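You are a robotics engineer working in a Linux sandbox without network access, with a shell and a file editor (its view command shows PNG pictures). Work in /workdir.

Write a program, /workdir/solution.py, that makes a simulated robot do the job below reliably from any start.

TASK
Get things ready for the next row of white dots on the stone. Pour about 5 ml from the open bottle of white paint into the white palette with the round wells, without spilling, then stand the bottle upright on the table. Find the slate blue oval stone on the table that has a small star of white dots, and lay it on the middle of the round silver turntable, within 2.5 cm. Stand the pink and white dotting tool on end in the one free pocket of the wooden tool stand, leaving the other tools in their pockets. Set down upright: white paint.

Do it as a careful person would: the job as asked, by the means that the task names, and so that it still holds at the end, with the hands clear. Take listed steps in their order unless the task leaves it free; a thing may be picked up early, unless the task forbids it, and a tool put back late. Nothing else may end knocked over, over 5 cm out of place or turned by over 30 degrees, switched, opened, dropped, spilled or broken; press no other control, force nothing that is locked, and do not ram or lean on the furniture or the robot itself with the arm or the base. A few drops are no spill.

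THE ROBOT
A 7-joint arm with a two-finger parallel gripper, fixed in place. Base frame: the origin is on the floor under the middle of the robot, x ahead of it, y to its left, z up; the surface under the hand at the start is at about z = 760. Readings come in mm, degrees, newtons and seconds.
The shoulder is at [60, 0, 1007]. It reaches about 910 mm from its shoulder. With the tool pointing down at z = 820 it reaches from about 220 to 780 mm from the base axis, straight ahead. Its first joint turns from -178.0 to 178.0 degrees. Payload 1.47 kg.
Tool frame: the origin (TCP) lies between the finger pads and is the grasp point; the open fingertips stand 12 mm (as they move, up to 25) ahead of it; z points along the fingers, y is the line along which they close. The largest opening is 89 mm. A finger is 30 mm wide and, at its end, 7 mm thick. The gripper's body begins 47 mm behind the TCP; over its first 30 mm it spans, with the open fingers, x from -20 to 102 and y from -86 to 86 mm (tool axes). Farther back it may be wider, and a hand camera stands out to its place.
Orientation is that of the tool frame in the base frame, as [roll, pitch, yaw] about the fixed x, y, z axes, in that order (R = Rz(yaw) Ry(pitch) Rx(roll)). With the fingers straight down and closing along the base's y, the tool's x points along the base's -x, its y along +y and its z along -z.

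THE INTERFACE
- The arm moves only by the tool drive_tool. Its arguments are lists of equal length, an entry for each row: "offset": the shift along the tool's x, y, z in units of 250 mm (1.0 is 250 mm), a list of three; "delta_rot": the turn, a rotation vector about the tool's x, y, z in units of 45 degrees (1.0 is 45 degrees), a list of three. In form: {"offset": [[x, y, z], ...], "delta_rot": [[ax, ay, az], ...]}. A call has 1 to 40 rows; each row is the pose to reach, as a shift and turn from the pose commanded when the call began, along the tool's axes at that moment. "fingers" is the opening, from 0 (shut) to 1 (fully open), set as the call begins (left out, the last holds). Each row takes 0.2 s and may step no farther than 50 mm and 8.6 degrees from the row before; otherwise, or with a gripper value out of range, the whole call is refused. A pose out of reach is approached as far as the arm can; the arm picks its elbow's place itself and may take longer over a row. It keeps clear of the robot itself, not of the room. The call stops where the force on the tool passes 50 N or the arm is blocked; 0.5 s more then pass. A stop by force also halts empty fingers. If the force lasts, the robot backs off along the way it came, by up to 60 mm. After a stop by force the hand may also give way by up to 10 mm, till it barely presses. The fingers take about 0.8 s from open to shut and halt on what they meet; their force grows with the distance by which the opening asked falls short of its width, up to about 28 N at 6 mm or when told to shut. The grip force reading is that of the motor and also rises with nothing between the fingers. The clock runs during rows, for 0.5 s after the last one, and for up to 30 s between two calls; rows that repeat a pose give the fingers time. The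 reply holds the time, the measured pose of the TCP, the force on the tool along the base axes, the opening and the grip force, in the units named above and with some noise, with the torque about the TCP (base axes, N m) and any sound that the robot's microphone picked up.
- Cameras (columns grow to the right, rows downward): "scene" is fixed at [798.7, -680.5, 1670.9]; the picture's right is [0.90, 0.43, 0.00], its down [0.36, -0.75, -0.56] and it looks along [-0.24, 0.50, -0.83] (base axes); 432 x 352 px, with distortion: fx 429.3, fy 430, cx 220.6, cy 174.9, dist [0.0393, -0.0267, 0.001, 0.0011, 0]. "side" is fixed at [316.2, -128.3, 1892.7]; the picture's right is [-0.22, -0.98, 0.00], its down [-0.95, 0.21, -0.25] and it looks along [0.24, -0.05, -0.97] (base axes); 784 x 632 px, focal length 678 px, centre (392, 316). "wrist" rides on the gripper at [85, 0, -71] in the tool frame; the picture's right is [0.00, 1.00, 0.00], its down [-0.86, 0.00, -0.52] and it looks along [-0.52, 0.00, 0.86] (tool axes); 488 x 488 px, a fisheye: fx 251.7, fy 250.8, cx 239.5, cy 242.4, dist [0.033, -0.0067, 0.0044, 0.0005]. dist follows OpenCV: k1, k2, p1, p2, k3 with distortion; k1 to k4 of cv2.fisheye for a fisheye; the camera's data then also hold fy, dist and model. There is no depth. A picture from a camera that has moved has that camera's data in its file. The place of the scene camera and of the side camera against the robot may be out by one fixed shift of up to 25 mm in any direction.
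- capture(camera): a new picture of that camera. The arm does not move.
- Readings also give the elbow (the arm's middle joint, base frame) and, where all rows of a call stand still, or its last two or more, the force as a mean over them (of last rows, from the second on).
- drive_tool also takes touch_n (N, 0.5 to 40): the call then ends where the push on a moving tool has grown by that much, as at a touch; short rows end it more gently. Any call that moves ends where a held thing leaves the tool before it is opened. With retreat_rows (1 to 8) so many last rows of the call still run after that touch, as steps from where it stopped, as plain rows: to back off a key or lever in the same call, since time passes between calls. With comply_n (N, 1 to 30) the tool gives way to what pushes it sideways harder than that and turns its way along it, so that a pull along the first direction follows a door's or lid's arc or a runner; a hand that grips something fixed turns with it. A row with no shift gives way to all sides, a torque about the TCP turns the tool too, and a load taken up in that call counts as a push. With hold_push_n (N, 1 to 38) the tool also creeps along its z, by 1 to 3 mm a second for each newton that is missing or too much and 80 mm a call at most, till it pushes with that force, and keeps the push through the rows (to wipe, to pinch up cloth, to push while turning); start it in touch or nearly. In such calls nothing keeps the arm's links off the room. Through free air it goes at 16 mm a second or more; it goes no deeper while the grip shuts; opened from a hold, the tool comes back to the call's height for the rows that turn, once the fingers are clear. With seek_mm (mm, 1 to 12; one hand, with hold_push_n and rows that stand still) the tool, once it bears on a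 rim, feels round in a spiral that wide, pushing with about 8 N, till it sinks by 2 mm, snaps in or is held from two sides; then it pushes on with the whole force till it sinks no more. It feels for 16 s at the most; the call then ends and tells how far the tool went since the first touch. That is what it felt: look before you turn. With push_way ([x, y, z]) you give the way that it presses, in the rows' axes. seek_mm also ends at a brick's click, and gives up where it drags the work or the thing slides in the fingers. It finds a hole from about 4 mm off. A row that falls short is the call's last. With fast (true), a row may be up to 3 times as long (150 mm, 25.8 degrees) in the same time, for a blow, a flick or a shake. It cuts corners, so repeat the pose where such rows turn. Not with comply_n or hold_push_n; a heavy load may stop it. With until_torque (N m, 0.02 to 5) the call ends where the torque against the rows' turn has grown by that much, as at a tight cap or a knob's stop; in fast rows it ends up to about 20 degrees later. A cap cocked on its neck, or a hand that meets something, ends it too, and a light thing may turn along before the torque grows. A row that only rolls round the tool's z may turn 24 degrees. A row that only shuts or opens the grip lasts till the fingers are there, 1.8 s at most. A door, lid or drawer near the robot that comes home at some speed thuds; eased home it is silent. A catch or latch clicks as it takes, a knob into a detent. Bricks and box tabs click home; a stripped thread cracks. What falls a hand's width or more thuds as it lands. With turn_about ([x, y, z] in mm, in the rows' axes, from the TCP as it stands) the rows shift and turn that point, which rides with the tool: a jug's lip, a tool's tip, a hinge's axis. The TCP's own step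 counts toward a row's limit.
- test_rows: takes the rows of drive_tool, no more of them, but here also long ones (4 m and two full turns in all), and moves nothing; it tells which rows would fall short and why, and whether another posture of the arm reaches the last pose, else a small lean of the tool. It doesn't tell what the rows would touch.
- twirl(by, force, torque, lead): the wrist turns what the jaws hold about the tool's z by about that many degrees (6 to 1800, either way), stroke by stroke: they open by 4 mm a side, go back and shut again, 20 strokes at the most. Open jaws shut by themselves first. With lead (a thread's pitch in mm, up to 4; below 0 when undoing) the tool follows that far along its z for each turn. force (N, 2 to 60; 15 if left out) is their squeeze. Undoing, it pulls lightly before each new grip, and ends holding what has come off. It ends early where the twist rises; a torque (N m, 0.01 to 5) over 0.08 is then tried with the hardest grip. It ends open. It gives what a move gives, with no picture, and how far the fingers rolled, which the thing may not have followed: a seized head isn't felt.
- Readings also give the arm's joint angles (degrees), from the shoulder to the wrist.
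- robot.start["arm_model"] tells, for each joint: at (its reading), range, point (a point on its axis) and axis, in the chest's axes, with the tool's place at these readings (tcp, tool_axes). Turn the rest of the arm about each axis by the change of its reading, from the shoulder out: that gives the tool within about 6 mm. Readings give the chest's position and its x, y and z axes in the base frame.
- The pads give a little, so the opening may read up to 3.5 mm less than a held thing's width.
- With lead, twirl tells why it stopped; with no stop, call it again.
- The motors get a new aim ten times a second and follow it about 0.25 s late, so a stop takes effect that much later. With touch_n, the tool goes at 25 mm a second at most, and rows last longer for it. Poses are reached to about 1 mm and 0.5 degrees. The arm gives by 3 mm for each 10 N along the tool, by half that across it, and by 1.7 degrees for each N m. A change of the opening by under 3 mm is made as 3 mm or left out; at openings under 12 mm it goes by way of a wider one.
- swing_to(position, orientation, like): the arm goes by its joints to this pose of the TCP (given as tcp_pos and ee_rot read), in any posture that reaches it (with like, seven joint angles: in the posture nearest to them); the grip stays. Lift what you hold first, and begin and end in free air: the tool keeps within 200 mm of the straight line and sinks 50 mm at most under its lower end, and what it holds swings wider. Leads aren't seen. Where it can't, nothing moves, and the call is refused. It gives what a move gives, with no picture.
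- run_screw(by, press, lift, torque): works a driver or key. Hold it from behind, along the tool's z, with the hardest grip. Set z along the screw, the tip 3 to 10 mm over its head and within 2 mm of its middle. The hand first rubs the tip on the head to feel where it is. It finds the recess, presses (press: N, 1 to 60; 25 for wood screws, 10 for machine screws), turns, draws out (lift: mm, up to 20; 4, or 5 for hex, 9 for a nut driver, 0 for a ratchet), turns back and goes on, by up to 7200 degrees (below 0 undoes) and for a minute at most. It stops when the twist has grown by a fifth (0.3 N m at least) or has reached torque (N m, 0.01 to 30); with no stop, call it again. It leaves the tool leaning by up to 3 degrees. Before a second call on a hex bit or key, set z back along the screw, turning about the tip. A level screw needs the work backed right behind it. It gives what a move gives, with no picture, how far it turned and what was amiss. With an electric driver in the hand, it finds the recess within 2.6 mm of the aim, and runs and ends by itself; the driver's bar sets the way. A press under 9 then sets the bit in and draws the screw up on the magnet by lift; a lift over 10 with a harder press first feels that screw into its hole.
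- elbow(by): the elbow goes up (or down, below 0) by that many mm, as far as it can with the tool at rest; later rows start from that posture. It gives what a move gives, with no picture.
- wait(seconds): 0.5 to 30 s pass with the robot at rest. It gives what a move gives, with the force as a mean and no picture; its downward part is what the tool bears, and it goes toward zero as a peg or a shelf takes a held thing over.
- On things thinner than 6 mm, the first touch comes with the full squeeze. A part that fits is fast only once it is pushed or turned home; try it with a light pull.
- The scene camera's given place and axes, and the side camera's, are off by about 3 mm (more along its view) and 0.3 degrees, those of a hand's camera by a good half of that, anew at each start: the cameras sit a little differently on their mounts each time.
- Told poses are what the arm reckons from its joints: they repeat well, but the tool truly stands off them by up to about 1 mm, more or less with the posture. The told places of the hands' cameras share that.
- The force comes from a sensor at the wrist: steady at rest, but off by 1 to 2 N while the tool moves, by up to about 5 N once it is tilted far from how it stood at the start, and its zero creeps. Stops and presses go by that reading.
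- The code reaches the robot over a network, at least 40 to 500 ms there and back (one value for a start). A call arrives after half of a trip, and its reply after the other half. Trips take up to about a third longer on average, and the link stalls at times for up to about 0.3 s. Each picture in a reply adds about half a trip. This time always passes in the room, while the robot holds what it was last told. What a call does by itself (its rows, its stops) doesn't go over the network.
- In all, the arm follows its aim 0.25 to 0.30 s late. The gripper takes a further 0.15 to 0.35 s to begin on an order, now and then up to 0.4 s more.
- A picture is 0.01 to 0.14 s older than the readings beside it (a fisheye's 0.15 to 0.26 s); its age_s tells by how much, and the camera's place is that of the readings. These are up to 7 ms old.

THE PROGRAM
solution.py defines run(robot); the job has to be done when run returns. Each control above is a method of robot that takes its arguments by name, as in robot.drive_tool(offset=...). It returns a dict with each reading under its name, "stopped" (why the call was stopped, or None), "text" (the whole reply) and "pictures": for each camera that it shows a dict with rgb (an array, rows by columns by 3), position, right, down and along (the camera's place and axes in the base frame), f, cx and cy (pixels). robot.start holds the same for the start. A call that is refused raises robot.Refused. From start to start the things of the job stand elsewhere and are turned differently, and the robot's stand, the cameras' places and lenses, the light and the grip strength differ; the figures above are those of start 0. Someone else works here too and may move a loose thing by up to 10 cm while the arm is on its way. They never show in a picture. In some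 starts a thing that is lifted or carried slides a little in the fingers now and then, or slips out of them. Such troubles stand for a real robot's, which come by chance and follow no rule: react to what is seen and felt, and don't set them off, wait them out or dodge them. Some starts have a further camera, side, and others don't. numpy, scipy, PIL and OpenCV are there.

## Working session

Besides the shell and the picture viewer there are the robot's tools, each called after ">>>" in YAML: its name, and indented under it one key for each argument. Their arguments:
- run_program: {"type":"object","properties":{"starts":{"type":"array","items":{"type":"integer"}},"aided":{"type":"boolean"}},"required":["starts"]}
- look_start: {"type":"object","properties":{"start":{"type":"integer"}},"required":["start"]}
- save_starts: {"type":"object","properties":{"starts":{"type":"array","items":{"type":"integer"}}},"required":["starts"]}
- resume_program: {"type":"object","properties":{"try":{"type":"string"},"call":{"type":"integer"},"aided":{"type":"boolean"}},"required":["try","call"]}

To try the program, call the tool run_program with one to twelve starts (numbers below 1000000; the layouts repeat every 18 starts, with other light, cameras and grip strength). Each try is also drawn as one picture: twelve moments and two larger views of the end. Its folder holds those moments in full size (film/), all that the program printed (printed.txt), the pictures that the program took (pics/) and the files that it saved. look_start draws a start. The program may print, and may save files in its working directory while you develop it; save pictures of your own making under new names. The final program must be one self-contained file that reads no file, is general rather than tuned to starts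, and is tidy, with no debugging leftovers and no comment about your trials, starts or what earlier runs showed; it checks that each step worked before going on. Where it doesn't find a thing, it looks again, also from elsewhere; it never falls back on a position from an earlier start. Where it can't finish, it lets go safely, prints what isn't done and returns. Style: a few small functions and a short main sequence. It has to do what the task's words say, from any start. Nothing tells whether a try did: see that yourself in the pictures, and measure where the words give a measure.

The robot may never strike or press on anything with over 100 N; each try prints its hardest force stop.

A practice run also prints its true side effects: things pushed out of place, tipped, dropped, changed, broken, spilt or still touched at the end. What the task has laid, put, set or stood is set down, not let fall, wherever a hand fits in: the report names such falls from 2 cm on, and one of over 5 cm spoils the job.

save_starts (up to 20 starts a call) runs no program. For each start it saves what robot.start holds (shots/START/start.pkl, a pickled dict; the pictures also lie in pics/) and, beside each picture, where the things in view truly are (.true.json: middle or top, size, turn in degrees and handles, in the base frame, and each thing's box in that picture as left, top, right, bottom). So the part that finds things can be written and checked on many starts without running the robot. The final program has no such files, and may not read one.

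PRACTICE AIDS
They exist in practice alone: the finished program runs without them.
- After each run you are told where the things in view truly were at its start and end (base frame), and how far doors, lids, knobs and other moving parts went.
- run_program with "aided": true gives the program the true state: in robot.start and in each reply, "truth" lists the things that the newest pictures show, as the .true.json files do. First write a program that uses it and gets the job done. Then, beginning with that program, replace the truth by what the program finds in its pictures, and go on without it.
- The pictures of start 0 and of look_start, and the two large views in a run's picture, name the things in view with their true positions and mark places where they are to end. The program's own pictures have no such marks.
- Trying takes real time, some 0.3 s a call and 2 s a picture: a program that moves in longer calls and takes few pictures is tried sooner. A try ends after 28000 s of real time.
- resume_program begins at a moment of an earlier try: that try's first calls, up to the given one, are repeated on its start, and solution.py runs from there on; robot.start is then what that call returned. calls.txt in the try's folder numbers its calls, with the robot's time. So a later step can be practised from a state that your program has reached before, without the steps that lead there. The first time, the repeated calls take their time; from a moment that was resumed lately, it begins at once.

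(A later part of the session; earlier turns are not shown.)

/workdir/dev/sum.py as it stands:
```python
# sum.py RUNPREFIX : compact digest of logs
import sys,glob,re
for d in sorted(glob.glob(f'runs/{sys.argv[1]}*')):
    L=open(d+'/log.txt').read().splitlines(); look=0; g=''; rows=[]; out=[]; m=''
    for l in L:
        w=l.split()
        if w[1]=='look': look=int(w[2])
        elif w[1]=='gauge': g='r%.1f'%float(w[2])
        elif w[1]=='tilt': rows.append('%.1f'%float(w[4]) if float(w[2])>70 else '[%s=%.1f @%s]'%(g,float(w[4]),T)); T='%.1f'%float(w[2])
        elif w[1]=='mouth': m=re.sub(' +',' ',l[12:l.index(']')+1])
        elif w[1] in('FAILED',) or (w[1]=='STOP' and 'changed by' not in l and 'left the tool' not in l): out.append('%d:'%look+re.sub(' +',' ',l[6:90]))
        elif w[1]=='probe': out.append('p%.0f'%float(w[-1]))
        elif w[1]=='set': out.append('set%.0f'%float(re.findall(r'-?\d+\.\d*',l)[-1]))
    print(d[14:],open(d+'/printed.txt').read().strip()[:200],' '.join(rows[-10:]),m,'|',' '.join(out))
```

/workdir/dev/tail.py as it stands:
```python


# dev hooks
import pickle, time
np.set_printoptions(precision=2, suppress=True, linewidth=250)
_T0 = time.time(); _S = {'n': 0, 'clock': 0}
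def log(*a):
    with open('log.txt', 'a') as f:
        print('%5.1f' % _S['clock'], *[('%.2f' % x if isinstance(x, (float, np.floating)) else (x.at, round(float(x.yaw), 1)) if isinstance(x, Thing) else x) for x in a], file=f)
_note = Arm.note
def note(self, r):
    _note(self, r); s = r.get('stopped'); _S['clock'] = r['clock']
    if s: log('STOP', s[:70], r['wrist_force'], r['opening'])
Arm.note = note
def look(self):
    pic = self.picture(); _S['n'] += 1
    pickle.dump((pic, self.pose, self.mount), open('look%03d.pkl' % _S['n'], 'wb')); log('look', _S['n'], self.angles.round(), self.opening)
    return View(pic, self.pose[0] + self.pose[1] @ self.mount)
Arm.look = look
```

>>> run_program:
  starts: [1039,1040,1041,1042,1043,1044,1045,1046,1047,1048,1049,1050]

```text
start 1039: the program ran to its end; ended at 271 s after 133 calls; force stops 0; side effects: none; picture: runs/045_start1039/film.png
truly, at the start (base frame, mm): white paint bottle middle [266.0, 280.0, 810.0], turned -39.0 degrees; paint palette middle [620.0, 328.0, 767.0], turned -61.0 degrees; craft table top [620.0, 200.0, 760.0], turned -90.0 degrees; slate blue oval stone middle [528.0, 116.0, 770.0], turned -87.0 degrees; turntable top top [580.0, -70.0, 793.0], turned -90.0 degrees; pink and white dotting tool middle [703.0, 144.0, 766.0], turned 4.0 degrees; free tool stand pocket top [862.0, 92.0, 768.0], turned -90.0 degrees; turntable plate middle [580.0, -70.0, 788.0], turned to -0.0 degrees (shut 0.0, open 360.0); painting turntable middle [580.0, -70.0, 770.0], turned -90.0 degrees; cotton swab middle [641.0, 15.0, 762.0], turned -100.0 degrees; cotton swab middle [663.0, 15.0, 762.0], turned -93.0 degrees; paper towel middle [638.0, 212.0, 760.0], its own corners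 [[507.0, 360.0, 760.0], [490.0, 81.0, 760.0], [769.0, 63.0, 760.0], [787.0, 343.0, 760.0]], 100% lying open; cotton swab middle [685.0, 15.0, 762.0], turned -86.0 degrees; rinsing water cup middle [750.0, -35.0, 798.0], turned -90.0 degrees; black round stone middle [550.0, -230.0, 770.0], turned -82.0 degrees
truly, at the end (base frame, mm): white paint bottle middle [267.0, 281.0, 810.0], turned -45.0 degrees; paint palette middle [620.0, 328.0, 767.0], turned -61.0 degrees; craft table top [620.0, 200.0, 760.0], turned -90.0 degrees; slate blue oval stone middle [580.0, -70.0, 802.0], turned -98.0 degrees; turntable top top [580.0, -70.0, 793.0], turned -90.0 degrees; pink and white dotting tool middle [860.0, 92.0, 836.0], turned 169.0 degrees; free tool stand pocket top [862.0, 92.0, 768.0], turned -90.0 degrees; turntable plate middle [580.0, -70.0, 788.0], turned to 0.1 degrees (shut 0.0, open 360.0); painting turntable middle [580.0, -70.0, 770.0], turned -90.0 degrees; cotton swab middle [641.0, 15.0, 762.0], turned -100.0 degrees; cotton swab middle [663.0, 15.0, 762.0], turned -93.0 degrees; paper towel middle [638.0, 212.0, 760.0], its own corners [[507.0, 360.0, 760.0], [490.0, 81.0, 760.0], [769.0, 63.0, 760.0], [787.0, 343.0, 760.0]], 100% lying open; cotton swab middle [685.0, 15.0, 762.0], turned -86.0 degrees; rinsing water cup middle [750.0, -35.0, 798.0], turned -90.0 degrees; work lamp head middle [860.0, 247.0, 1171.0], turned to -0.0 degrees (shut -40.0, open 40.0)
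truly, parts that move: turntable plate turns from 0 (shut) to 360 (open) degrees: -0 at the start, -0 to 0.1 on the way, 0.1 at the end; work lamp head turns from -40 (shut) to 40 (open) degrees: -0 at the start, -0 to -0 on the way, -0 at the end; right table drawer slides from 0 (shut) to 320 (open) mm: 0 at the start, 0 to 0 on the way, 0 at the end

start 1040: the program ran to its end; ended at 397 s after 202 calls; force stops 0; side effects: none; picture: runs/045_start1040/film.png
truly, at the start (base frame, mm): white paint bottle middle [360.0, 503.0, 810.0], turned -47.0 degrees; paint palette middle [579.0, 312.0, 767.0], turned -29.0 degrees; craft table top [670.0, 200.0, 760.0], turned -90.0 degrees; slate blue oval stone middle [727.0, 267.0, 770.0], turned -87.0 degrees; turntable top top [630.0, -70.0, 793.0], turned -90.0 degrees; pink and white dotting tool middle [753.0, 144.0, 766.0], turned 4.0 degrees; free tool stand pocket top [912.0, 92.0, 768.0], turned -90.0 degrees; turntable plate middle [630.0, -70.0, 788.0], turned to -0.0 degrees (shut 0.0, open 360.0); painting turntable middle [630.0, -70.0, 770.0], turned -90.0 degrees; black round stone middle [600.0, -230.0, 770.0], turned -82.0 degrees; cotton swab middle [691.0, 15.0, 762.0], turned -100.0 degrees; cotton swab middle [713.0, 15.0, 762.0], turned -93.0 degrees; teal oval stone middle [595.0, -330.0, 769.0], turned -10.0 degrees; cotton swab middle [735.0, 15.0, 762.0], turned -86.0 degrees; right table drawer middle [469.0, -180.0, 659.0], slid to 0.0 (shut 0.0, open 320.0); varnish brush middle [675.0, -300.0, 765.0], turned 91.0 degrees
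truly, at the end (base frame, mm): white paint bottle middle [361.0, 505.0, 810.0], turned -61.0 degrees; paint palette middle [579.0, 312.0, 767.0], turned -29.0 degrees; craft table top [670.0, 200.0, 760.0], turned -90.0 degrees; slate blue oval stone middle [631.0, -70.0, 802.0], turned -97.0 degrees; turntable top top [630.0, -70.0, 793.0], turned -88.0 degrees; pink and white dotting tool middle [915.0, 92.0, 836.0], turned -6.0 degrees; free tool stand pocket top [912.0, 92.0, 768.0], turned -90.0 degrees; turntable plate middle [630.0, -70.0, 788.0], turned to 2.1 degrees (shut 0.0, open 360.0); painting turntable middle [630.0, -70.0, 770.0], turned -90.0 degrees; cotton swab middle [691.0, 15.0, 762.0], turned -100.0 degrees; cotton swab middle [713.0, 15.0, 762.0], turned -93.0 degrees; paper towel middle [688.0, 212.0, 760.0], its own corners [[557.0, 360.0, 760.0], [540.0, 81.0, 760.0], [819.0, 64.0, 760.0], [836.0, 343.0, 760.0]], 100% lying open; cotton swab middle [735.0, 15.0, 762.0], turned -86.0 degrees
truly, parts that move: turntable plate turns from 0 (shut) to 360 (open) degrees: -0 at the start, -0.1 to 2.1 on the way, 2.1 at the end; right table drawer slides from 0 (shut) to 320 (open) mm: 0 at the start, 0 to 0 on the way, 0 at the end; left table drawer slides from 0 (shut) to 320 (open) mm: 0 at the start, 0 to 0 on the way, 0 at the end

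start 1041: the program ran to its end; ended at 245 s after 150 calls; force stops 0; side effects: none; picture: runs/045_start1041/film.png
truly, at the start (base frame, mm): white paint bottle middle [432.0, 476.0, 810.0], turned -111.0 degrees; paint palette middle [777.0, 274.0, 767.0], turned -97.0 degrees; craft table top [620.0, 150.0, 760.0], turned -90.0 degrees; slate blue oval stone middle [571.0, 194.0, 770.0], turned -87.0 degrees; turntable top top [580.0, -120.0, 793.0], turned -90.0 degrees; pink and white dotting tool middle [703.0, 94.0, 766.0], turned 4.0 degrees; free tool stand pocket top [862.0, 42.0, 768.0], turned -90.0 degrees; turntable plate middle [580.0, -120.0, 788.0], turned to -0.0 degrees (shut 0.0, open 360.0); painting turntable middle [580.0, -120.0, 770.0], turned -90.0 degrees; cotton swab middle [641.0, -35.0, 762.0], turned -100.0 degrees; cotton swab middle [663.0, -35.0, 762.0], turned -93.0 degrees; black round stone middle [550.0, -280.0, 770.0], turned -82.0 degrees; cotton swab middle [685.0, -35.0, 762.0], turned -86.0 degrees; rinsing water cup middle [750.0, -85.0, 798.0], turned -90.0 degrees; paper towel middle [638.0, 162.0, 760.0], its own corners [[507.0, 310.0, 760.0], [489.0, 31.0, 760.0], [769.0, 13.0, 760.0], [787.0, 293.0, 760.0]], 100% lying open; varnish brush middle [625.0, -350.0, 765.0], turned 91.0 degrees
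truly, at the end (base frame, mm): white paint bottle middle [432.0, 477.0, 810.0], turned -111.0 degrees; paint palette middle [777.0, 274.0, 767.0], turned -97.0 degrees; craft table top [620.0, 150.0, 760.0], turned -90.0 degrees; slate blue oval stone middle [581.0, -121.0, 802.0], turned -102.0 degrees; turntable top top [580.0, -120.0, 793.0], turned -90.0 degrees; pink and white dotting tool middle [864.0, 40.0, 836.0], turned -38.0 degrees; free tool stand pocket top [862.0, 42.0, 768.0], turned -90.0 degrees; turntable plate middle [580.0, -120.0, 788.0], turned to 0.4 degrees (shut 0.0, open 360.0); paper towel middle [638.0, 162.0, 760.0], its own corners [[507.0, 310.0, 760.0], [489.0, 32.0, 760.0], [769.0, 13.0, 760.0], [787.0, 293.0, 760.0]], 100% lying open; cotton swab middle [641.0, -35.0, 762.0], turned -100.0 degrees; painting turntable middle [580.0, -120.0, 770.0], turned -90.0 degrees; cotton swab middle [663.0, -35.0, 762.0], turned -93.0 degrees; cotton swab middle [685.0, -35.0, 762.0], turned -86.0 degrees; work lamp head middle [860.0, 197.0, 1171.0], turned to -0.0 degrees (shut -40.0, open 40.0)
truly, parts that move: turntable plate turns from 0 (shut) to 360 (open) degrees: -0 at the start, -0 to 0.6 on the way, 0.4 at the end; work lamp head turns from -40 (shut) to 40 (open) degrees: -0 at the start, -0 to -0 on the way, -0 at the end; dial turns from 0 (shut) to 355 (open) degrees: 0 at the start, 0 to 0 on the way, 0 at the end

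start 1042: the program ran to its end; ended at 308 s after 158 calls; force stops 0; side effects: none; picture: runs/045_start1042/film.png
truly, at the start (base frame, mm): white paint bottle middle [346.0, 342.0, 810.0], turned -4.0 degrees; paint palette middle [745.0, 231.0, 767.0], turned -165.0 degrees; craft table top [670.0, 100.0, 760.0], turned -90.0 degrees; slate blue oval stone middle [608.0, 191.0, 770.0], turned -87.0 degrees; turntable top top [630.0, -170.0, 793.0], turned -90.0 degrees; pink and white dotting tool middle [753.0, 44.0, 766.0], turned 4.0 degrees; free tool stand pocket top [912.0, -8.0, 768.0], turned -90.0 degrees; paint bottle cap middle [460.0, 350.0, 767.0], turned -90.0 degrees; small mixing cup middle [595.0, 445.0, 780.0], turned -90.0 degrees; blue paint pot middle [660.0, 350.0, 774.0], turned -90.0 degrees; pink pot lid middle [700.0, 435.0, 784.0], turned -90.0 degrees; bare oval cement stone middle [600.0, 560.0, 769.0], turned -102.0 degrees; pink paint pot middle [700.0, 435.0, 773.0], turned -90.0 degrees; wooden stirring stick middle [653.0, 520.0, 761.0], turned -94.0 degrees; paint bottle cap middle [800.0, 390.0, 856.0], turned -105.0 degrees; teal pot lid middle [715.0, 510.0, 784.0], turned -90.0 degrees
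truly, at the end (base frame, mm): white paint bottle middle [342.0, 348.0, 810.0], turned -10.0 degrees; paint palette middle [745.0, 231.0, 767.0], turned -165.0 degrees; craft table top [670.0, 100.0, 760.0], turned -90.0 degrees; slate blue oval stone middle [630.0, -169.0, 802.0], turned -107.0 degrees; turntable top top [630.0, -170.0, 793.0], turned -90.0 degrees; pink and white dotting tool middle [914.0, -9.0, 836.0], turned -15.0 degrees; free tool stand pocket top [912.0, -8.0, 768.0], turned -90.0 degrees; paper towel middle [688.0, 112.0, 760.0], its own corners [[557.0, 260.0, 760.0], [540.0, -19.0, 760.0], [819.0, -36.0, 760.0], [837.0, 243.0, 760.0]], 100% lying open; turntable plate middle [630.0, -170.0, 788.0], turned to 0.3 degrees (shut 0.0, open 360.0); paint bottle cap middle [460.0, 350.0, 767.0], turned -90.0 degrees; cotton swab middle [691.0, -85.0, 762.0], turned -100.0 degrees; painting turntable middle [630.0, -170.0, 770.0], turned -90.0 degrees
truly, parts that move: turntable plate turns from 0 (shut) to 360 (open) degrees: -0 at the start, -0 to 0.5 on the way, 0.3 at the end; work lamp head turns from -40 (shut) to 40 (open) degrees: -0 at the start, -0 to -0 on the way, -0 at the end

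start 1043: the program ran to its end; ended at 227 s after 130 calls; force stops 0; side effects: none; picture: runs/045_start1043/film.png
truly, at the start (base frame, mm): white paint bottle middle [279.0, 410.0, 810.0], turned -54.0 degrees; paint palette middle [760.0, 172.0, 767.0], turned 161.0 degrees; craft table top [620.0, 100.0, 760.0], turned -90.0 degrees; slate blue oval stone middle [742.0, -11.0, 770.0], turned -87.0 degrees; turntable top top [580.0, -170.0, 793.0], turned -90.0 degrees; pink and white dotting tool middle [703.0, 44.0, 766.0], turned 4.0 degrees; free tool stand pocket top [862.0, -8.0, 768.0], turned -90.0 degrees; black round stone middle [550.0, -330.0, 770.0], turned -82.0 degrees; turntable plate middle [580.0, -170.0, 788.0], turned to -0.0 degrees (shut 0.0, open 360.0); teal oval stone middle [545.0, -430.0, 769.0], turned -10.0 degrees; varnish brush middle [625.0, -400.0, 765.0], turned 91.0 degrees; cotton swab middle [641.0, -85.0, 762.0], turned -100.0 degrees; cotton swab middle [663.0, -85.0, 762.0], turned -93.0 degrees
truly, at the end (base frame, mm): white paint bottle middle [279.0, 412.0, 810.0], turned -54.0 degrees; paint palette middle [760.0, 172.0, 767.0], turned 161.0 degrees; craft table top [620.0, 100.0, 760.0], turned -90.0 degrees; slate blue oval stone middle [581.0, -170.0, 802.0], turned -108.0 degrees; turntable top top [580.0, -170.0, 793.0], turned -90.0 degrees; pink and white dotting tool middle [864.0, -10.0, 836.0], turned -52.0 degrees; free tool stand pocket top [862.0, -8.0, 768.0], turned -90.0 degrees; paper towel middle [638.0, 112.0, 760.0], its own corners [[507.0, 261.0, 760.0], [489.0, -19.0, 760.0], [769.0, -37.0, 760.0], [787.0, 243.0, 760.0]], 100% lying open; turntable plate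 middle [580.0, -170.0, 788.0], turned to 0.2 degrees (shut 0.0, open 360.0); cotton swab middle [641.0, -85.0, 762.0], turned -100.0 degrees; work lamp head middle [860.0, 147.0, 1171.0], turned to -0.0 degrees (shut -40.0, open 40.0); cotton swab middle [663.0, -85.0, 762.0], turned -93.0 degrees; paint bottle cap middle [410.0, 350.0, 767.0], turned -90.0 degrees; cotton swab middle [685.0, -85.0, 762.0], turned -86.0 degrees
truly, parts that move: turntable plate turns from 0 (shut) to 360 (open) degrees: -0 at the start, -0.2 to 0.2 on the way, 0.2 at the end; work lamp head turns from -40 (shut) to 40 (open) degrees: -0 at the start, -0 to -0 on the way, -0 at the end

start 1044: the program ran to its end; ended at 295 s after 157 calls; force stops 0; side effects: none; picture: runs/045_start1044/film.png
truly, at the start (base frame, mm): white paint bottle middle [279.0, 112.0, 810.0], turned 57.0 degrees; paint palette middle [766.0, -8.0, 766.0], turned 37.0 degrees; craft table top [620.0, -150.0, 760.0], turned -90.0 degrees; slate blue oval stone middle [622.0, -18.0, 770.0], turned -87.0 degrees; turntable top top [580.0, -420.0, 793.0], turned -90.0 degrees; pink and white dotting tool middle [703.0, -206.0, 766.0], turned 4.0 degrees; free tool stand pocket top [862.0, -258.0, 768.0], turned -90.0 degrees; paint bottle cap middle [410.0, 100.0, 767.0], turned -90.0 degrees; small mixing cup middle [545.0, 195.0, 780.0], turned -90.0 degrees; blue paint pot middle [610.0, 100.0, 774.0], turned -90.0 degrees; pink pot lid middle [650.0, 185.0, 784.0], turned -90.0 degrees; bare oval cement stone middle [550.0, 310.0, 769.0], turned -102.0 degrees; pink paint pot middle [650.0, 185.0, 773.0], turned -90.0 degrees; wooden stirring stick middle [603.0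, 270.0, 761.0], turned -94.0 degrees; paint bottle cap middle [750.0, 140.0, 856.0], turned -105.0 degrees; left table drawer middle [419.0, 230.0, 659.0], slid to 0.0 (shut 0.0, open 320.0)
truly, at the end (base frame, mm): white paint bottle middle [278.0, 111.0, 810.0], turned 57.0 degrees; paint palette middle [766.0, -8.0, 766.0], turned 37.0 degrees; craft table top [620.0, -150.0, 760.0], turned -90.0 degrees; slate blue oval stone middle [580.0, -422.0, 802.0], turned -129.0 degrees; turntable top top [580.0, -420.0, 793.0], turned -91.0 degrees; pink and white dotting tool middle [866.0, -258.0, 836.0], turned 7.0 degrees; free tool stand pocket top [863.0, -258.0, 768.0], turned -90.0 degrees; paint bottle cap middle [410.0, 100.0, 767.0], turned -90.0 degrees; small mixing cup middle [545.0, 195.0, 780.0], turned -90.0 degrees; blue paint pot middle [610.0, 100.0, 774.0], turned -90.0 degrees; pink pot lid middle [650.0, 185.0, 784.0], turned -90.0 degrees; paint bottle cap middle [750.0, 140.0, 856.0], turned -105.0 degrees; pink paint pot middle [650.0, 185.0, 773.0], turned -90.0 degrees; bare oval cement stone middle [550.0, 310.0, 769.0], turned -102.0 degrees; wooden stirring stick middle [603.0, 270.0, 761.0], turned -94.0 degrees; teal pot lid middle [665.0, 260.0, 784.0], turned -90.0 degrees
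truly, parts that move: left table drawer slides from 0 (shut) to 320 (open) mm: 0 at the start, 0 to 0 on the way, 0 at the end; dial turns from 0 (shut) to 355 (open) degrees: 0 at the start, 0 to 0 on the way, 0 at the end; work lamp head turns from -40 (shut) to 40 (open) degrees: -0 at the start, -0 to -0 on the way, -0 at the end; turntable plate turns from 0 (shut) to 360 (open) degrees: -0 at the start, -1 to -0 on the way, -0.8 at the end; right table drawer slides from 0 (shut) to 320 (open) mm: 0 at the start, 0 to 0 on the way, 0 at the end; swab box lid turns from 0 (shut) to 115 (open) degrees: -0 at the start, -0 to -0 on the way, -0 at the end

start 1045: the program ran to its end; ended at 267 s after 161 calls; force stops 0; side effects: none; picture: runs/045_start1045/film.png
truly, at the start (base frame, mm): white paint bottle middle [426.0, 222.0, 810.0], turned 106.0 degrees; paint palette middle [799.0, 203.0, 767.0], turned -121.0 degrees; craft table top [670.0, 100.0, 760.0], turned -90.0 degrees; slate blue oval stone middle [568.0, 198.0, 770.0], turned -87.0 degrees; turntable top top [630.0, -170.0, 793.0], turned -90.0 degrees; pink and white dotting tool middle [753.0, 44.0, 766.0], turned 4.0 degrees; free tool stand pocket top [912.0, -8.0, 768.0], turned -90.0 degrees; turntable plate middle [630.0, -170.0, 788.0], turned to -0.0 degrees (shut 0.0, open 360.0); painting turntable middle [630.0, -170.0, 770.0], turned -90.0 degrees; paper towel middle [688.0, 112.0, 760.0], its own corners [[557.0, 260.0, 760.0], [539.0, -19.0, 760.0], [819.0, -37.0, 760.0], [837.0, 243.0, 760.0]], 100% lying open; cotton swab middle [691.0, -85.0, 762.0], turned -100.0 degrees; cotton swab middle [713.0, -85.0, 762.0], turned -93.0 degrees; paint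 bottle cap middle [460.0, 350.0, 767.0], turned -90.0 degrees; cotton swab middle [735.0, -85.0, 762.0], turned -86.0 degrees
truly, at the end (base frame, mm): white paint bottle middle [426.0, 223.0, 810.0], turned 98.0 degrees; paint palette middle [799.0, 203.0, 767.0], turned -121.0 degrees; craft table top [670.0, 100.0, 760.0], turned -90.0 degrees; slate blue oval stone middle [628.0, -170.0, 802.0], turned -107.0 degrees; turntable top top [630.0, -170.0, 793.0], turned -90.0 degrees; pink and white dotting tool middle [914.0, -10.0, 836.0], turned -12.0 degrees; free tool stand pocket top [912.0, -8.0, 768.0], turned -90.0 degrees; paper towel middle [688.0, 112.0, 760.0], its own corners [[557.0, 260.0, 765.0], [539.0, -18.0, 760.0], [818.0, -37.0, 760.0], [837.0, 242.0, 760.0]], 100% lying open; turntable plate middle [630.0, -170.0, 788.0], turned to 0.1 degrees (shut 0.0, open 360.0); paint bottle cap middle [460.0, 350.0, 767.0], turned -90.0 degrees; cotton swab middle [691.0, -85.0, 762.0], turned -100.0 degrees; painting turntable middle [630.0, -170.0, 770.0], turned -90.0 degrees
truly, parts that move: turntable plate turns from 0 (shut) to 360 (open) degrees: -0 at the start, -0 to 0.1 on the way, 0.1 at the end; work lamp head turns from -40 (shut) to 40 (open) degrees: -0 at the start, -0 to -0 on the way, -0 at the end

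start 1046: the program ran to its end; ended at 254 s after 147 calls; force stops 0; side effects: none; picture: runs/045_start1046/film.png
truly, at the start (base frame, mm): white paint bottle middle [261.0, 107.0, 810.0], turned 114.0 degrees; paint palette middle [711.0, 56.0, 767.0], turned -167.0 degrees; craft table top [620.0, -50.0, 760.0], turned -90.0 degrees; slate blue oval stone middle [511.0, -38.0, 770.0], turned -87.0 degrees; turntable top top [580.0, -320.0, 793.0], turned -90.0 degrees; pink and white dotting tool middle [703.0, -106.0, 766.0], turned 4.0 degrees; free tool stand pocket top [862.0, -158.0, 768.0], turned -90.0 degrees; turntable plate middle [580.0, -320.0, 788.0], turned to -0.0 degrees (shut 0.0, open 360.0); painting turntable middle [580.0, -320.0, 770.0], turned -90.0 degrees; cotton swab middle [641.0, -235.0, 762.0], turned -100.0 degrees; cotton swab middle [663.0, -235.0, 762.0], turned -93.0 degrees; cotton swab middle [685.0, -235.0, 762.0], turned -86.0 degrees; paper towel middle [638.0, -38.0, 760.0], its own corners [[507.0, 110.0, 760.0], [489.0, -169.0, 760.0], [769.0, -187.0, 760.0], [787.0, 93.0, 760.0]], 100% lying open; rinsing water cup middle [750.0, -285.0, 798.0], turned -90.0 degrees; black round stone middle [550.0, -480.0, 770.0], turned -82.0 degrees; work lamp head middle [860.0, -3.0, 1171.0], turned to -0.0 degrees (shut -40.0, open 40.0)
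truly, at the end (base frame, mm): white paint bottle middle [261.0, 106.0, 810.0], turned 114.0 degrees; paint palette middle [712.0, 56.0, 767.0], turned -167.0 degrees; craft table top [620.0, -50.0, 760.0], turned -90.0 degrees; slate blue oval stone middle [579.0, -320.0, 802.0], turned -122.0 degrees; turntable top top [580.0, -320.0, 793.0], turned -90.0 degrees; pink and white dotting tool middle [864.0, -160.0, 836.0], turned -36.0 degrees; free tool stand pocket top [862.0, -158.0, 768.0], turned -90.0 degrees; paint bottle cap middle [410.0, 200.0, 767.0], turned -90.0 degrees; blue paint pot middle [610.0, 200.0, 774.0], turned -90.0 degrees; paper towel middle [638.0, -38.0, 760.0], its own corners [[507.0, 111.0, 760.0], [489.0, -168.0, 760.0], [769.0, -187.0, 760.0], [787.0, 93.0, 760.0]], 100% lying open; small mixing cup middle [545.0, 295.0, 780.0], turned -90.0 degrees; paint bottle cap middle [750.0, 240.0, 856.0], turned -105.0 degrees; work lamp head middle [860.0, -3.0, 1171.0], turned to -0.0 degrees (shut -40.0, open 40.0); pink pot lid middle [650.0, 285.0, 784.0], turned -90.0 degrees; pink paint pot middle [650.0, 285.0, 773.0], turned -90.0 degrees
truly, parts that move: turntable plate turns from 0 (shut) to 360 (open) degrees: -0 at the start, -0 to 0.2 on the way, 0.2 at the end; work lamp head turns from -40 (shut) to 40 (open) degrees: -0 at the start, -0 to -0 on the way, -0 at the end; left table drawer slides from 0 (shut) to 320 (open) mm: 0 at the start, 0 to 0 on the way, 0 at the end; right table drawer slides from 0 (shut) to 320 (open) mm: 0 at the start, 0 to 0 on the way, 0 at the end

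start 1047: the program ran to its end; ended at 233 s after 142 calls; force stops 0; side effects: none; picture: runs/045_start1047/film.png
truly, at the start (base frame, mm): white paint bottle middle [285.0, 415.0, 810.0], turned -149.0 degrees; paint palette middle [731.0, 325.0, 767.0], turned -131.0 degrees; craft table top [620.0, 200.0, 760.0], turned -90.0 degrees; slate blue oval stone middle [530.0, 88.0, 770.0], turned -87.0 degrees; turntable top top [580.0, -70.0, 793.0], turned -90.0 degrees; pink and white dotting tool middle [703.0, 144.0, 766.0], turned 4.0 degrees; free tool stand pocket top [862.0, 92.0, 768.0], turned -90.0 degrees; turntable plate middle [580.0, -70.0, 788.0], turned to -0.0 degrees (shut 0.0, open 360.0); painting turntable middle [580.0, -70.0, 770.0], turned -90.0 degrees; cotton swab middle [641.0, 15.0, 762.0], turned -100.0 degrees; cotton swab middle [663.0, 15.0, 762.0], turned -93.0 degrees; cotton swab middle [685.0, 15.0, 762.0], turned -86.0 degrees; black round stone middle [550.0, -230.0, 770.0], turned -82.0 degrees; rinsing water cup middle [750.0, -35.0, 798.0], turned -90.0 degrees; varnish brush middle [625.0, -300.0, 765.0], turned 91.0 degrees; teal oval stone middle [545.0, -330.0, 769.0], turned -10.0 degrees
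truly, at the end (base frame, mm): white paint bottle middle [285.0, 418.0, 810.0], turned -158.0 degrees; paint palette middle [731.0, 325.0, 767.0], turned -131.0 degrees; craft table top [620.0, 200.0, 760.0], turned -90.0 degrees; slate blue oval stone middle [580.0, -69.0, 802.0], turned -98.0 degrees; turntable top top [580.0, -70.0, 793.0], turned -89.0 degrees; pink and white dotting tool middle [864.0, 90.0, 836.0], turned -37.0 degrees; free tool stand pocket top [862.0, 92.0, 768.0], turned -90.0 degrees; turntable plate middle [580.0, -70.0, 788.0], turned to 0.8 degrees (shut 0.0, open 360.0); painting turntable middle [580.0, -70.0, 770.0], turned -90.0 degrees; cotton swab middle [641.0, 15.0, 762.0], turned -100.0 degrees; cotton swab middle [663.0, 15.0, 762.0], turned -93.0 degrees; paper towel middle [638.0, 212.0, 760.0], its own corners [[507.0, 360.0, 760.0], [490.0, 81.0, 760.0], [769.0, 63.0, 760.0], [787.0, 343.0, 760.0]], 100% lying open; cotton swab middle [685.0, 15.0, 762.0], turned -86.0 degrees; rinsing water cup middle [750.0, -35.0, 798.0], turned -90.0 degrees; work lamp head middle [860.0, 247.0, 1171.0], turned to -0.0 degrees (shut -40.0, open 40.0)
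truly, parts that move: turntable plate turns from 0 (shut) to 360 (open) degrees: -0 at the start, -0 to 0.8 on the way, 0.8 at the end; work lamp head turns from -40 (shut) to 40 (open) degrees: -0 at the start, -0 to -0 on the way, -0 at the end

start 1048: the program ran to its end; ended at 237 s after 139 calls; force stops 0; side effects: none; picture: runs/045_start1048/film.png
truly, at the start (base frame, mm): white paint bottle middle [335.0, 228.0, 810.0], turned -78.0 degrees; paint palette middle [725.0, 61.0, 767.0], turned 84.0 degrees; craft table top [620.0, -50.0, 760.0], turned -90.0 degrees; slate blue oval stone middle [531.0, -38.0, 770.0], turned -87.0 degrees; turntable top top [580.0, -320.0, 793.0], turned -90.0 degrees; pink and white dotting tool middle [703.0, -106.0, 766.0], turned 4.0 degrees; free tool stand pocket top [862.0, -158.0, 768.0], turned -90.0 degrees; paint bottle cap middle [410.0, 200.0, 767.0], turned -90.0 degrees; paper towel middle [638.0, -38.0, 760.0], its own corners [[507.0, 110.0, 760.0], [489.0, -169.0, 760.0], [769.0, -187.0, 760.0], [787.0, 93.0, 760.0]], 100% lying open; turntable plate middle [580.0, -320.0, 788.0], turned to -0.0 degrees (shut 0.0, open 360.0); cotton swab middle [641.0, -235.0, 762.0], turned -100.0 degrees; blue paint pot middle [610.0, 200.0, 774.0], turned -90.0 degrees; painting turntable middle [580.0, -320.0, 770.0], turned -90.0 degrees; cotton swab middle [663.0, -235.0, 762.0], turned -93.0 degrees
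truly, at the end (base frame, mm): white paint bottle middle [336.0, 228.0, 810.0], turned -80.0 degrees; paint palette middle [725.0, 61.0, 767.0], turned 84.0 degrees; craft table top [620.0, -50.0, 760.0], turned -90.0 degrees; slate blue oval stone middle [580.0, -320.0, 802.0], turned -122.0 degrees; turntable top top [580.0, -320.0, 793.0], turned -90.0 degrees; pink and white dotting tool middle [863.0, -160.0, 836.0], turned -58.0 degrees; free tool stand pocket top [862.0, -158.0, 768.0], turned -90.0 degrees; paint bottle cap middle [410.0, 200.0, 767.0], turned -90.0 degrees; blue paint pot middle [610.0, 200.0, 774.0], turned -90.0 degrees; paper towel middle [638.0, -38.0, 760.0], its own corners [[507.0, 110.0, 760.0], [490.0, -169.0, 760.0], [769.0, -187.0, 760.0], [787.0, 93.0, 760.0]], 100% lying open; small mixing cup middle [545.0, 295.0, 780.0], turned -90.0 degrees; work lamp head middle [860.0, -3.0, 1171.0], turned to -0.0 degrees (shut -40.0, open 40.0); paint bottle cap middle [750.0, 240.0, 856.0], turned -105.0 degrees; pink pot lid middle [650.0, 285.0, 784.0], turned -90.0 degrees; pink paint pot middle [650.0, 285.0, 773.0], turned -90.0 degrees
truly, parts that move: turntable plate turns from 0 (shut) to 360 (open) degrees: -0 at the start, -0.4 to -0 on the way, -0.3 at the end; work lamp head turns from -40 (shut) to 40 (open) degrees: -0 at the start, -0 to -0 on the way, -0 at the end

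start 1049: the program ran to its end; ended at 243 s after 139 calls; force stops 0; side effects: none; picture: runs/045_start1049/film.png
truly, at the start (base frame, mm): white paint bottle middle [368.0, 210.0, 810.0], turned 5.0 degrees; paint palette middle [563.0, 359.0, 766.0], turned -176.0 degrees; craft table top [670.0, 200.0, 760.0], turned -90.0 degrees; slate blue oval stone middle [710.0, 342.0, 770.0], turned -87.0 degrees; turntable top top [630.0, -70.0, 793.0], turned -90.0 degrees; pink and white dotting tool middle [753.0, 144.0, 766.0], turned 4.0 degrees; free tool stand pocket top [912.0, 92.0, 768.0], turned -90.0 degrees; turntable plate middle [630.0, -70.0, 788.0], turned to -0.0 degrees (shut 0.0, open 360.0); painting turntable middle [630.0, -70.0, 770.0], turned -90.0 degrees; cotton swab middle [691.0, 15.0, 762.0], turned -100.0 degrees; black round stone middle [600.0, -230.0, 770.0], turned -82.0 degrees; cotton swab middle [713.0, 15.0, 762.0], turned -93.0 degrees; cotton swab middle [735.0, 15.0, 762.0], turned -86.0 degrees; paper towel middle [688.0, 212.0, 760.0], its own corners [[557.0, 360.0, 760.0], [540.0, 81.0, 760.0], [819.0, 63.0, 760.0], [837.0, 343.0, 760.0]], 100% lying open; teal oval stone middle [595.0, -330.0, 769.0], turned -10.0 degrees; rinsing water cup middle [800.0, -35.0, 798.0], turned -90.0 degrees
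truly, at the end (base frame, mm): white paint bottle middle [369.0, 211.0, 810.0], turned 3.0 degrees; paint palette middle [563.0, 359.0, 766.0], turned -176.0 degrees; craft table top [670.0, 200.0, 760.0], turned -90.0 degrees; slate blue oval stone middle [630.0, -71.0, 802.0], turned -97.0 degrees; turntable top top [630.0, -70.0, 793.0], turned -91.0 degrees; pink and white dotting tool middle [914.0, 90.0, 836.0], turned -34.0 degrees; free tool stand pocket top [912.0, 92.0, 768.0], turned -90.0 degrees; turntable plate middle [630.0, -70.0, 788.0], turned to -1.5 degrees (shut 0.0, open 360.0); painting turntable middle [630.0, -70.0, 770.0], turned -90.0 degrees; cotton swab middle [691.0, 15.0, 762.0], turned -100.0 degrees; cotton swab middle [713.0, 15.0, 762.0], turned -93.0 degrees; paper towel middle [688.0, 213.0, 760.0], its own corners [[556.0, 361.0, 760.0], [540.0, 82.0, 760.0], [820.0, 66.0, 760.0], [836.0, 345.0, 760.0]], 100% lying open; cotton swab middle [735.0, 15.0, 762.0], turned -86.0 degrees
truly, parts that move: turntable plate turns from 0 (shut) to 360 (open) degrees: -0 at the start, -1.7 to -0 on the way, -1.5 at the end

start 1050: the program ran to its end; ended at 345 s after 154 calls; force stops 0; side effects: none; picture: runs/045_start1050/film.png
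truly, at the start (base frame, mm): white paint bottle middle [238.0, 85.0, 810.0], turned 101.0 degrees; paint palette middle [752.0, 202.0, 767.0], turned -69.0 degrees; craft table top [620.0, 100.0, 760.0], turned -90.0 degrees; slate blue oval stone middle [517.0, 194.0, 770.0], turned -87.0 degrees; turntable top top [580.0, -170.0, 793.0], turned -90.0 degrees; pink and white dotting tool middle [703.0, 44.0, 766.0], turned 4.0 degrees; free tool stand pocket top [862.0, -8.0, 768.0], turned -90.0 degrees; paint bottle cap middle [410.0, 350.0, 767.0], turned -90.0 degrees; blue paint pot middle [610.0, 350.0, 774.0], turned -90.0 degrees; small mixing cup middle [545.0, 445.0, 780.0], turned -90.0 degrees; paper towel middle [638.0, 112.0, 760.0], its own corners [[507.0, 260.0, 760.0], [489.0, -19.0, 760.0], [769.0, -37.0, 760.0], [787.0, 243.0, 760.0]], 100% lying open; pink pot lid middle [650.0, 435.0, 784.0], turned -90.0 degrees; pink paint pot middle [650.0, 435.0, 773.0], turned -90.0 degrees; paint bottle cap middle [750.0, 390.0, 856.0], turned -105.0 degrees; blue paint bottle middle [750.0, 390.0, 810.0], turned -105.0 degrees; wooden stirring stick middle [603.0, 520.0, 761.0], turned -94.0 degrees
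truly, at the end (base frame, mm): white paint bottle middle [239.0, 85.0, 810.0], turned 107.0 degrees; paint palette middle [752.0, 202.0, 767.0], turned -69.0 degrees; craft table top [620.0, 100.0, 760.0], turned -90.0 degrees; slate blue oval stone middle [580.0, -170.0, 802.0], turned -108.0 degrees; turntable top top [580.0, -170.0, 793.0], turned -90.0 degrees; pink and white dotting tool middle [864.0, -10.0, 836.0], turned -24.0 degrees; free tool stand pocket top [862.0, -8.0, 768.0], turned -90.0 degrees; paper towel middle [638.0, 112.0, 760.0], its own corners [[508.0, 262.0, 760.0], [488.0, -18.0, 760.0], [768.0, -37.0, 760.0], [787.0, 243.0, 760.0]], 100% lying open; turntable plate middle [580.0, -170.0, 788.0], turned to -0.1 degrees (shut 0.0, open 360.0); cotton swab middle [641.0, -85.0, 762.0], turned -100.0 degrees; work lamp head middle [860.0, 147.0, 1171.0], turned to -0.0 degrees (shut -40.0, open 40.0); cotton swab middle [663.0, -85.0, 762.0], turned -93.0 degrees; painting turntable middle [580.0, -170.0, 770.0], turned -90.0 degrees; paint bottle cap middle [410.0, 350.0, 767.0], turned -90.0 degrees; cotton swab middle [685.0, -85.0, 762.0], turned -86.0 degrees
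truly, parts that move: turntable plate turns from 0 (shut) to 360 (open) degrees: -0 at the start, -0.1 to -0 on the way, -0.1 at the end; work lamp head turns from -40 (shut) to 40 (open) degrees: -0 at the start, -0 to -0 on the way, -0 at the end
```

```bash
cd /workdir; python dev/sum.py 045; python dev/pours.py 9 045; wc -l src/*.py; cat dev/build.sh
```

```text
1039  0.0 0.0 0.8 1.1 1.8 2.4 2.8 3.7 4.5 [r14.5=4.5 @87.3] [-0.92 -0.18 0. ] | set1 set1 p45
1040  0.5 0.7 1.1 1.9 2.5 2.9 3.3 4.2 5.2 [r17.0=5.2 @95.0] [ 0.67 -0.14 -0. ] | 8:FAILED the bottle has slid in the fingers set22 set0 set3 p44
1041  0.5 0.7 1.9 2.1 2.4 3.2 3.7 3.7 4.5 [r15.2=5.2 @87.8] [-0.28 -0.69 0. ] | set-0 set-0 p46
1042  0.9 1.3 2.3 2.5 2.5 3.3 3.7 4.0 5.8 [r16.5=5.8 @92.5] [ 0.36 -0.67 -0. ] | set0 set1 p44
1043  0.8 1.1 1.8 2.4 2.6 3.5 4.0 4.2 5.0 [r15.2=5.2 @87.0] [ 0.18 -0.79 -0. ] | set-0 set2 p44
1044  0.0 0.8 1.0 1.9 2.5 2.6 3.3 4.2 4.5 [r14.8=4.8 @88.2] [-0.65 -0.3 0. ] | set1 set1 p26 p27 p26 p18 p26 p45
1045  0.0 0.4 0.9 1.3 2.3 2.5 2.9 4.0 4.5 [r16.0=4.5 @91.3] [-1.1 -0.74 0. ] | set1 set1 p44
1046  0.0 1.0 1.6 2.3 2.6 3.2 3.7 4.2 5.0 [r15.2=5.2 @90.2] [-1.38 -0.32 0. ] | set1 set1 p46
1047  0.0 1.4 2.0 2.4 2.5 3.3 4.0 4.2 5.2 [r15.2=5.2 @89.3] [-0.19 -1.12 -0. ] | set-1 set1 p46
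1048  0.0 0.4 1.9 2.4 2.4 3.0 3.7 4.0 4.5 [r15.2=5.2 @88.5] [ 1.07 -0.38 -0. ] | set2 set1 p46
1049  0.0 0.0 0.0 1.1 1.6 2.4 3.0 3.5 4.5 [r15.0=5.0 @87.3] [-0.92 -0.32 0. ] | set1 set1 p27 p45
1050  0.0 0.0 0.8 1.0 1.3 2.1 2.5 3.5 4.5 [r16.2=4.5 @87.3] [-1.24 -0.95 0. ] | 5:FAILED the bottle has slid in the fingers set13 set2 set0 p44
   82 src/10_head.py
  265 src/20_see.py
  188 src/30_move.py
   68 src/40_jobs.py
  243 src/50_steps.py
   39 src/90_main.py
  885 total
#!/bin/bash
# usage: build.sh [extra python]
cd /workdir; cat src/*.py dev/tail.py > solution.py; echo -e "$1" >> solution.py; python -c "import ast;exec(open('solution.py').read())" && wc -l solution.py
```

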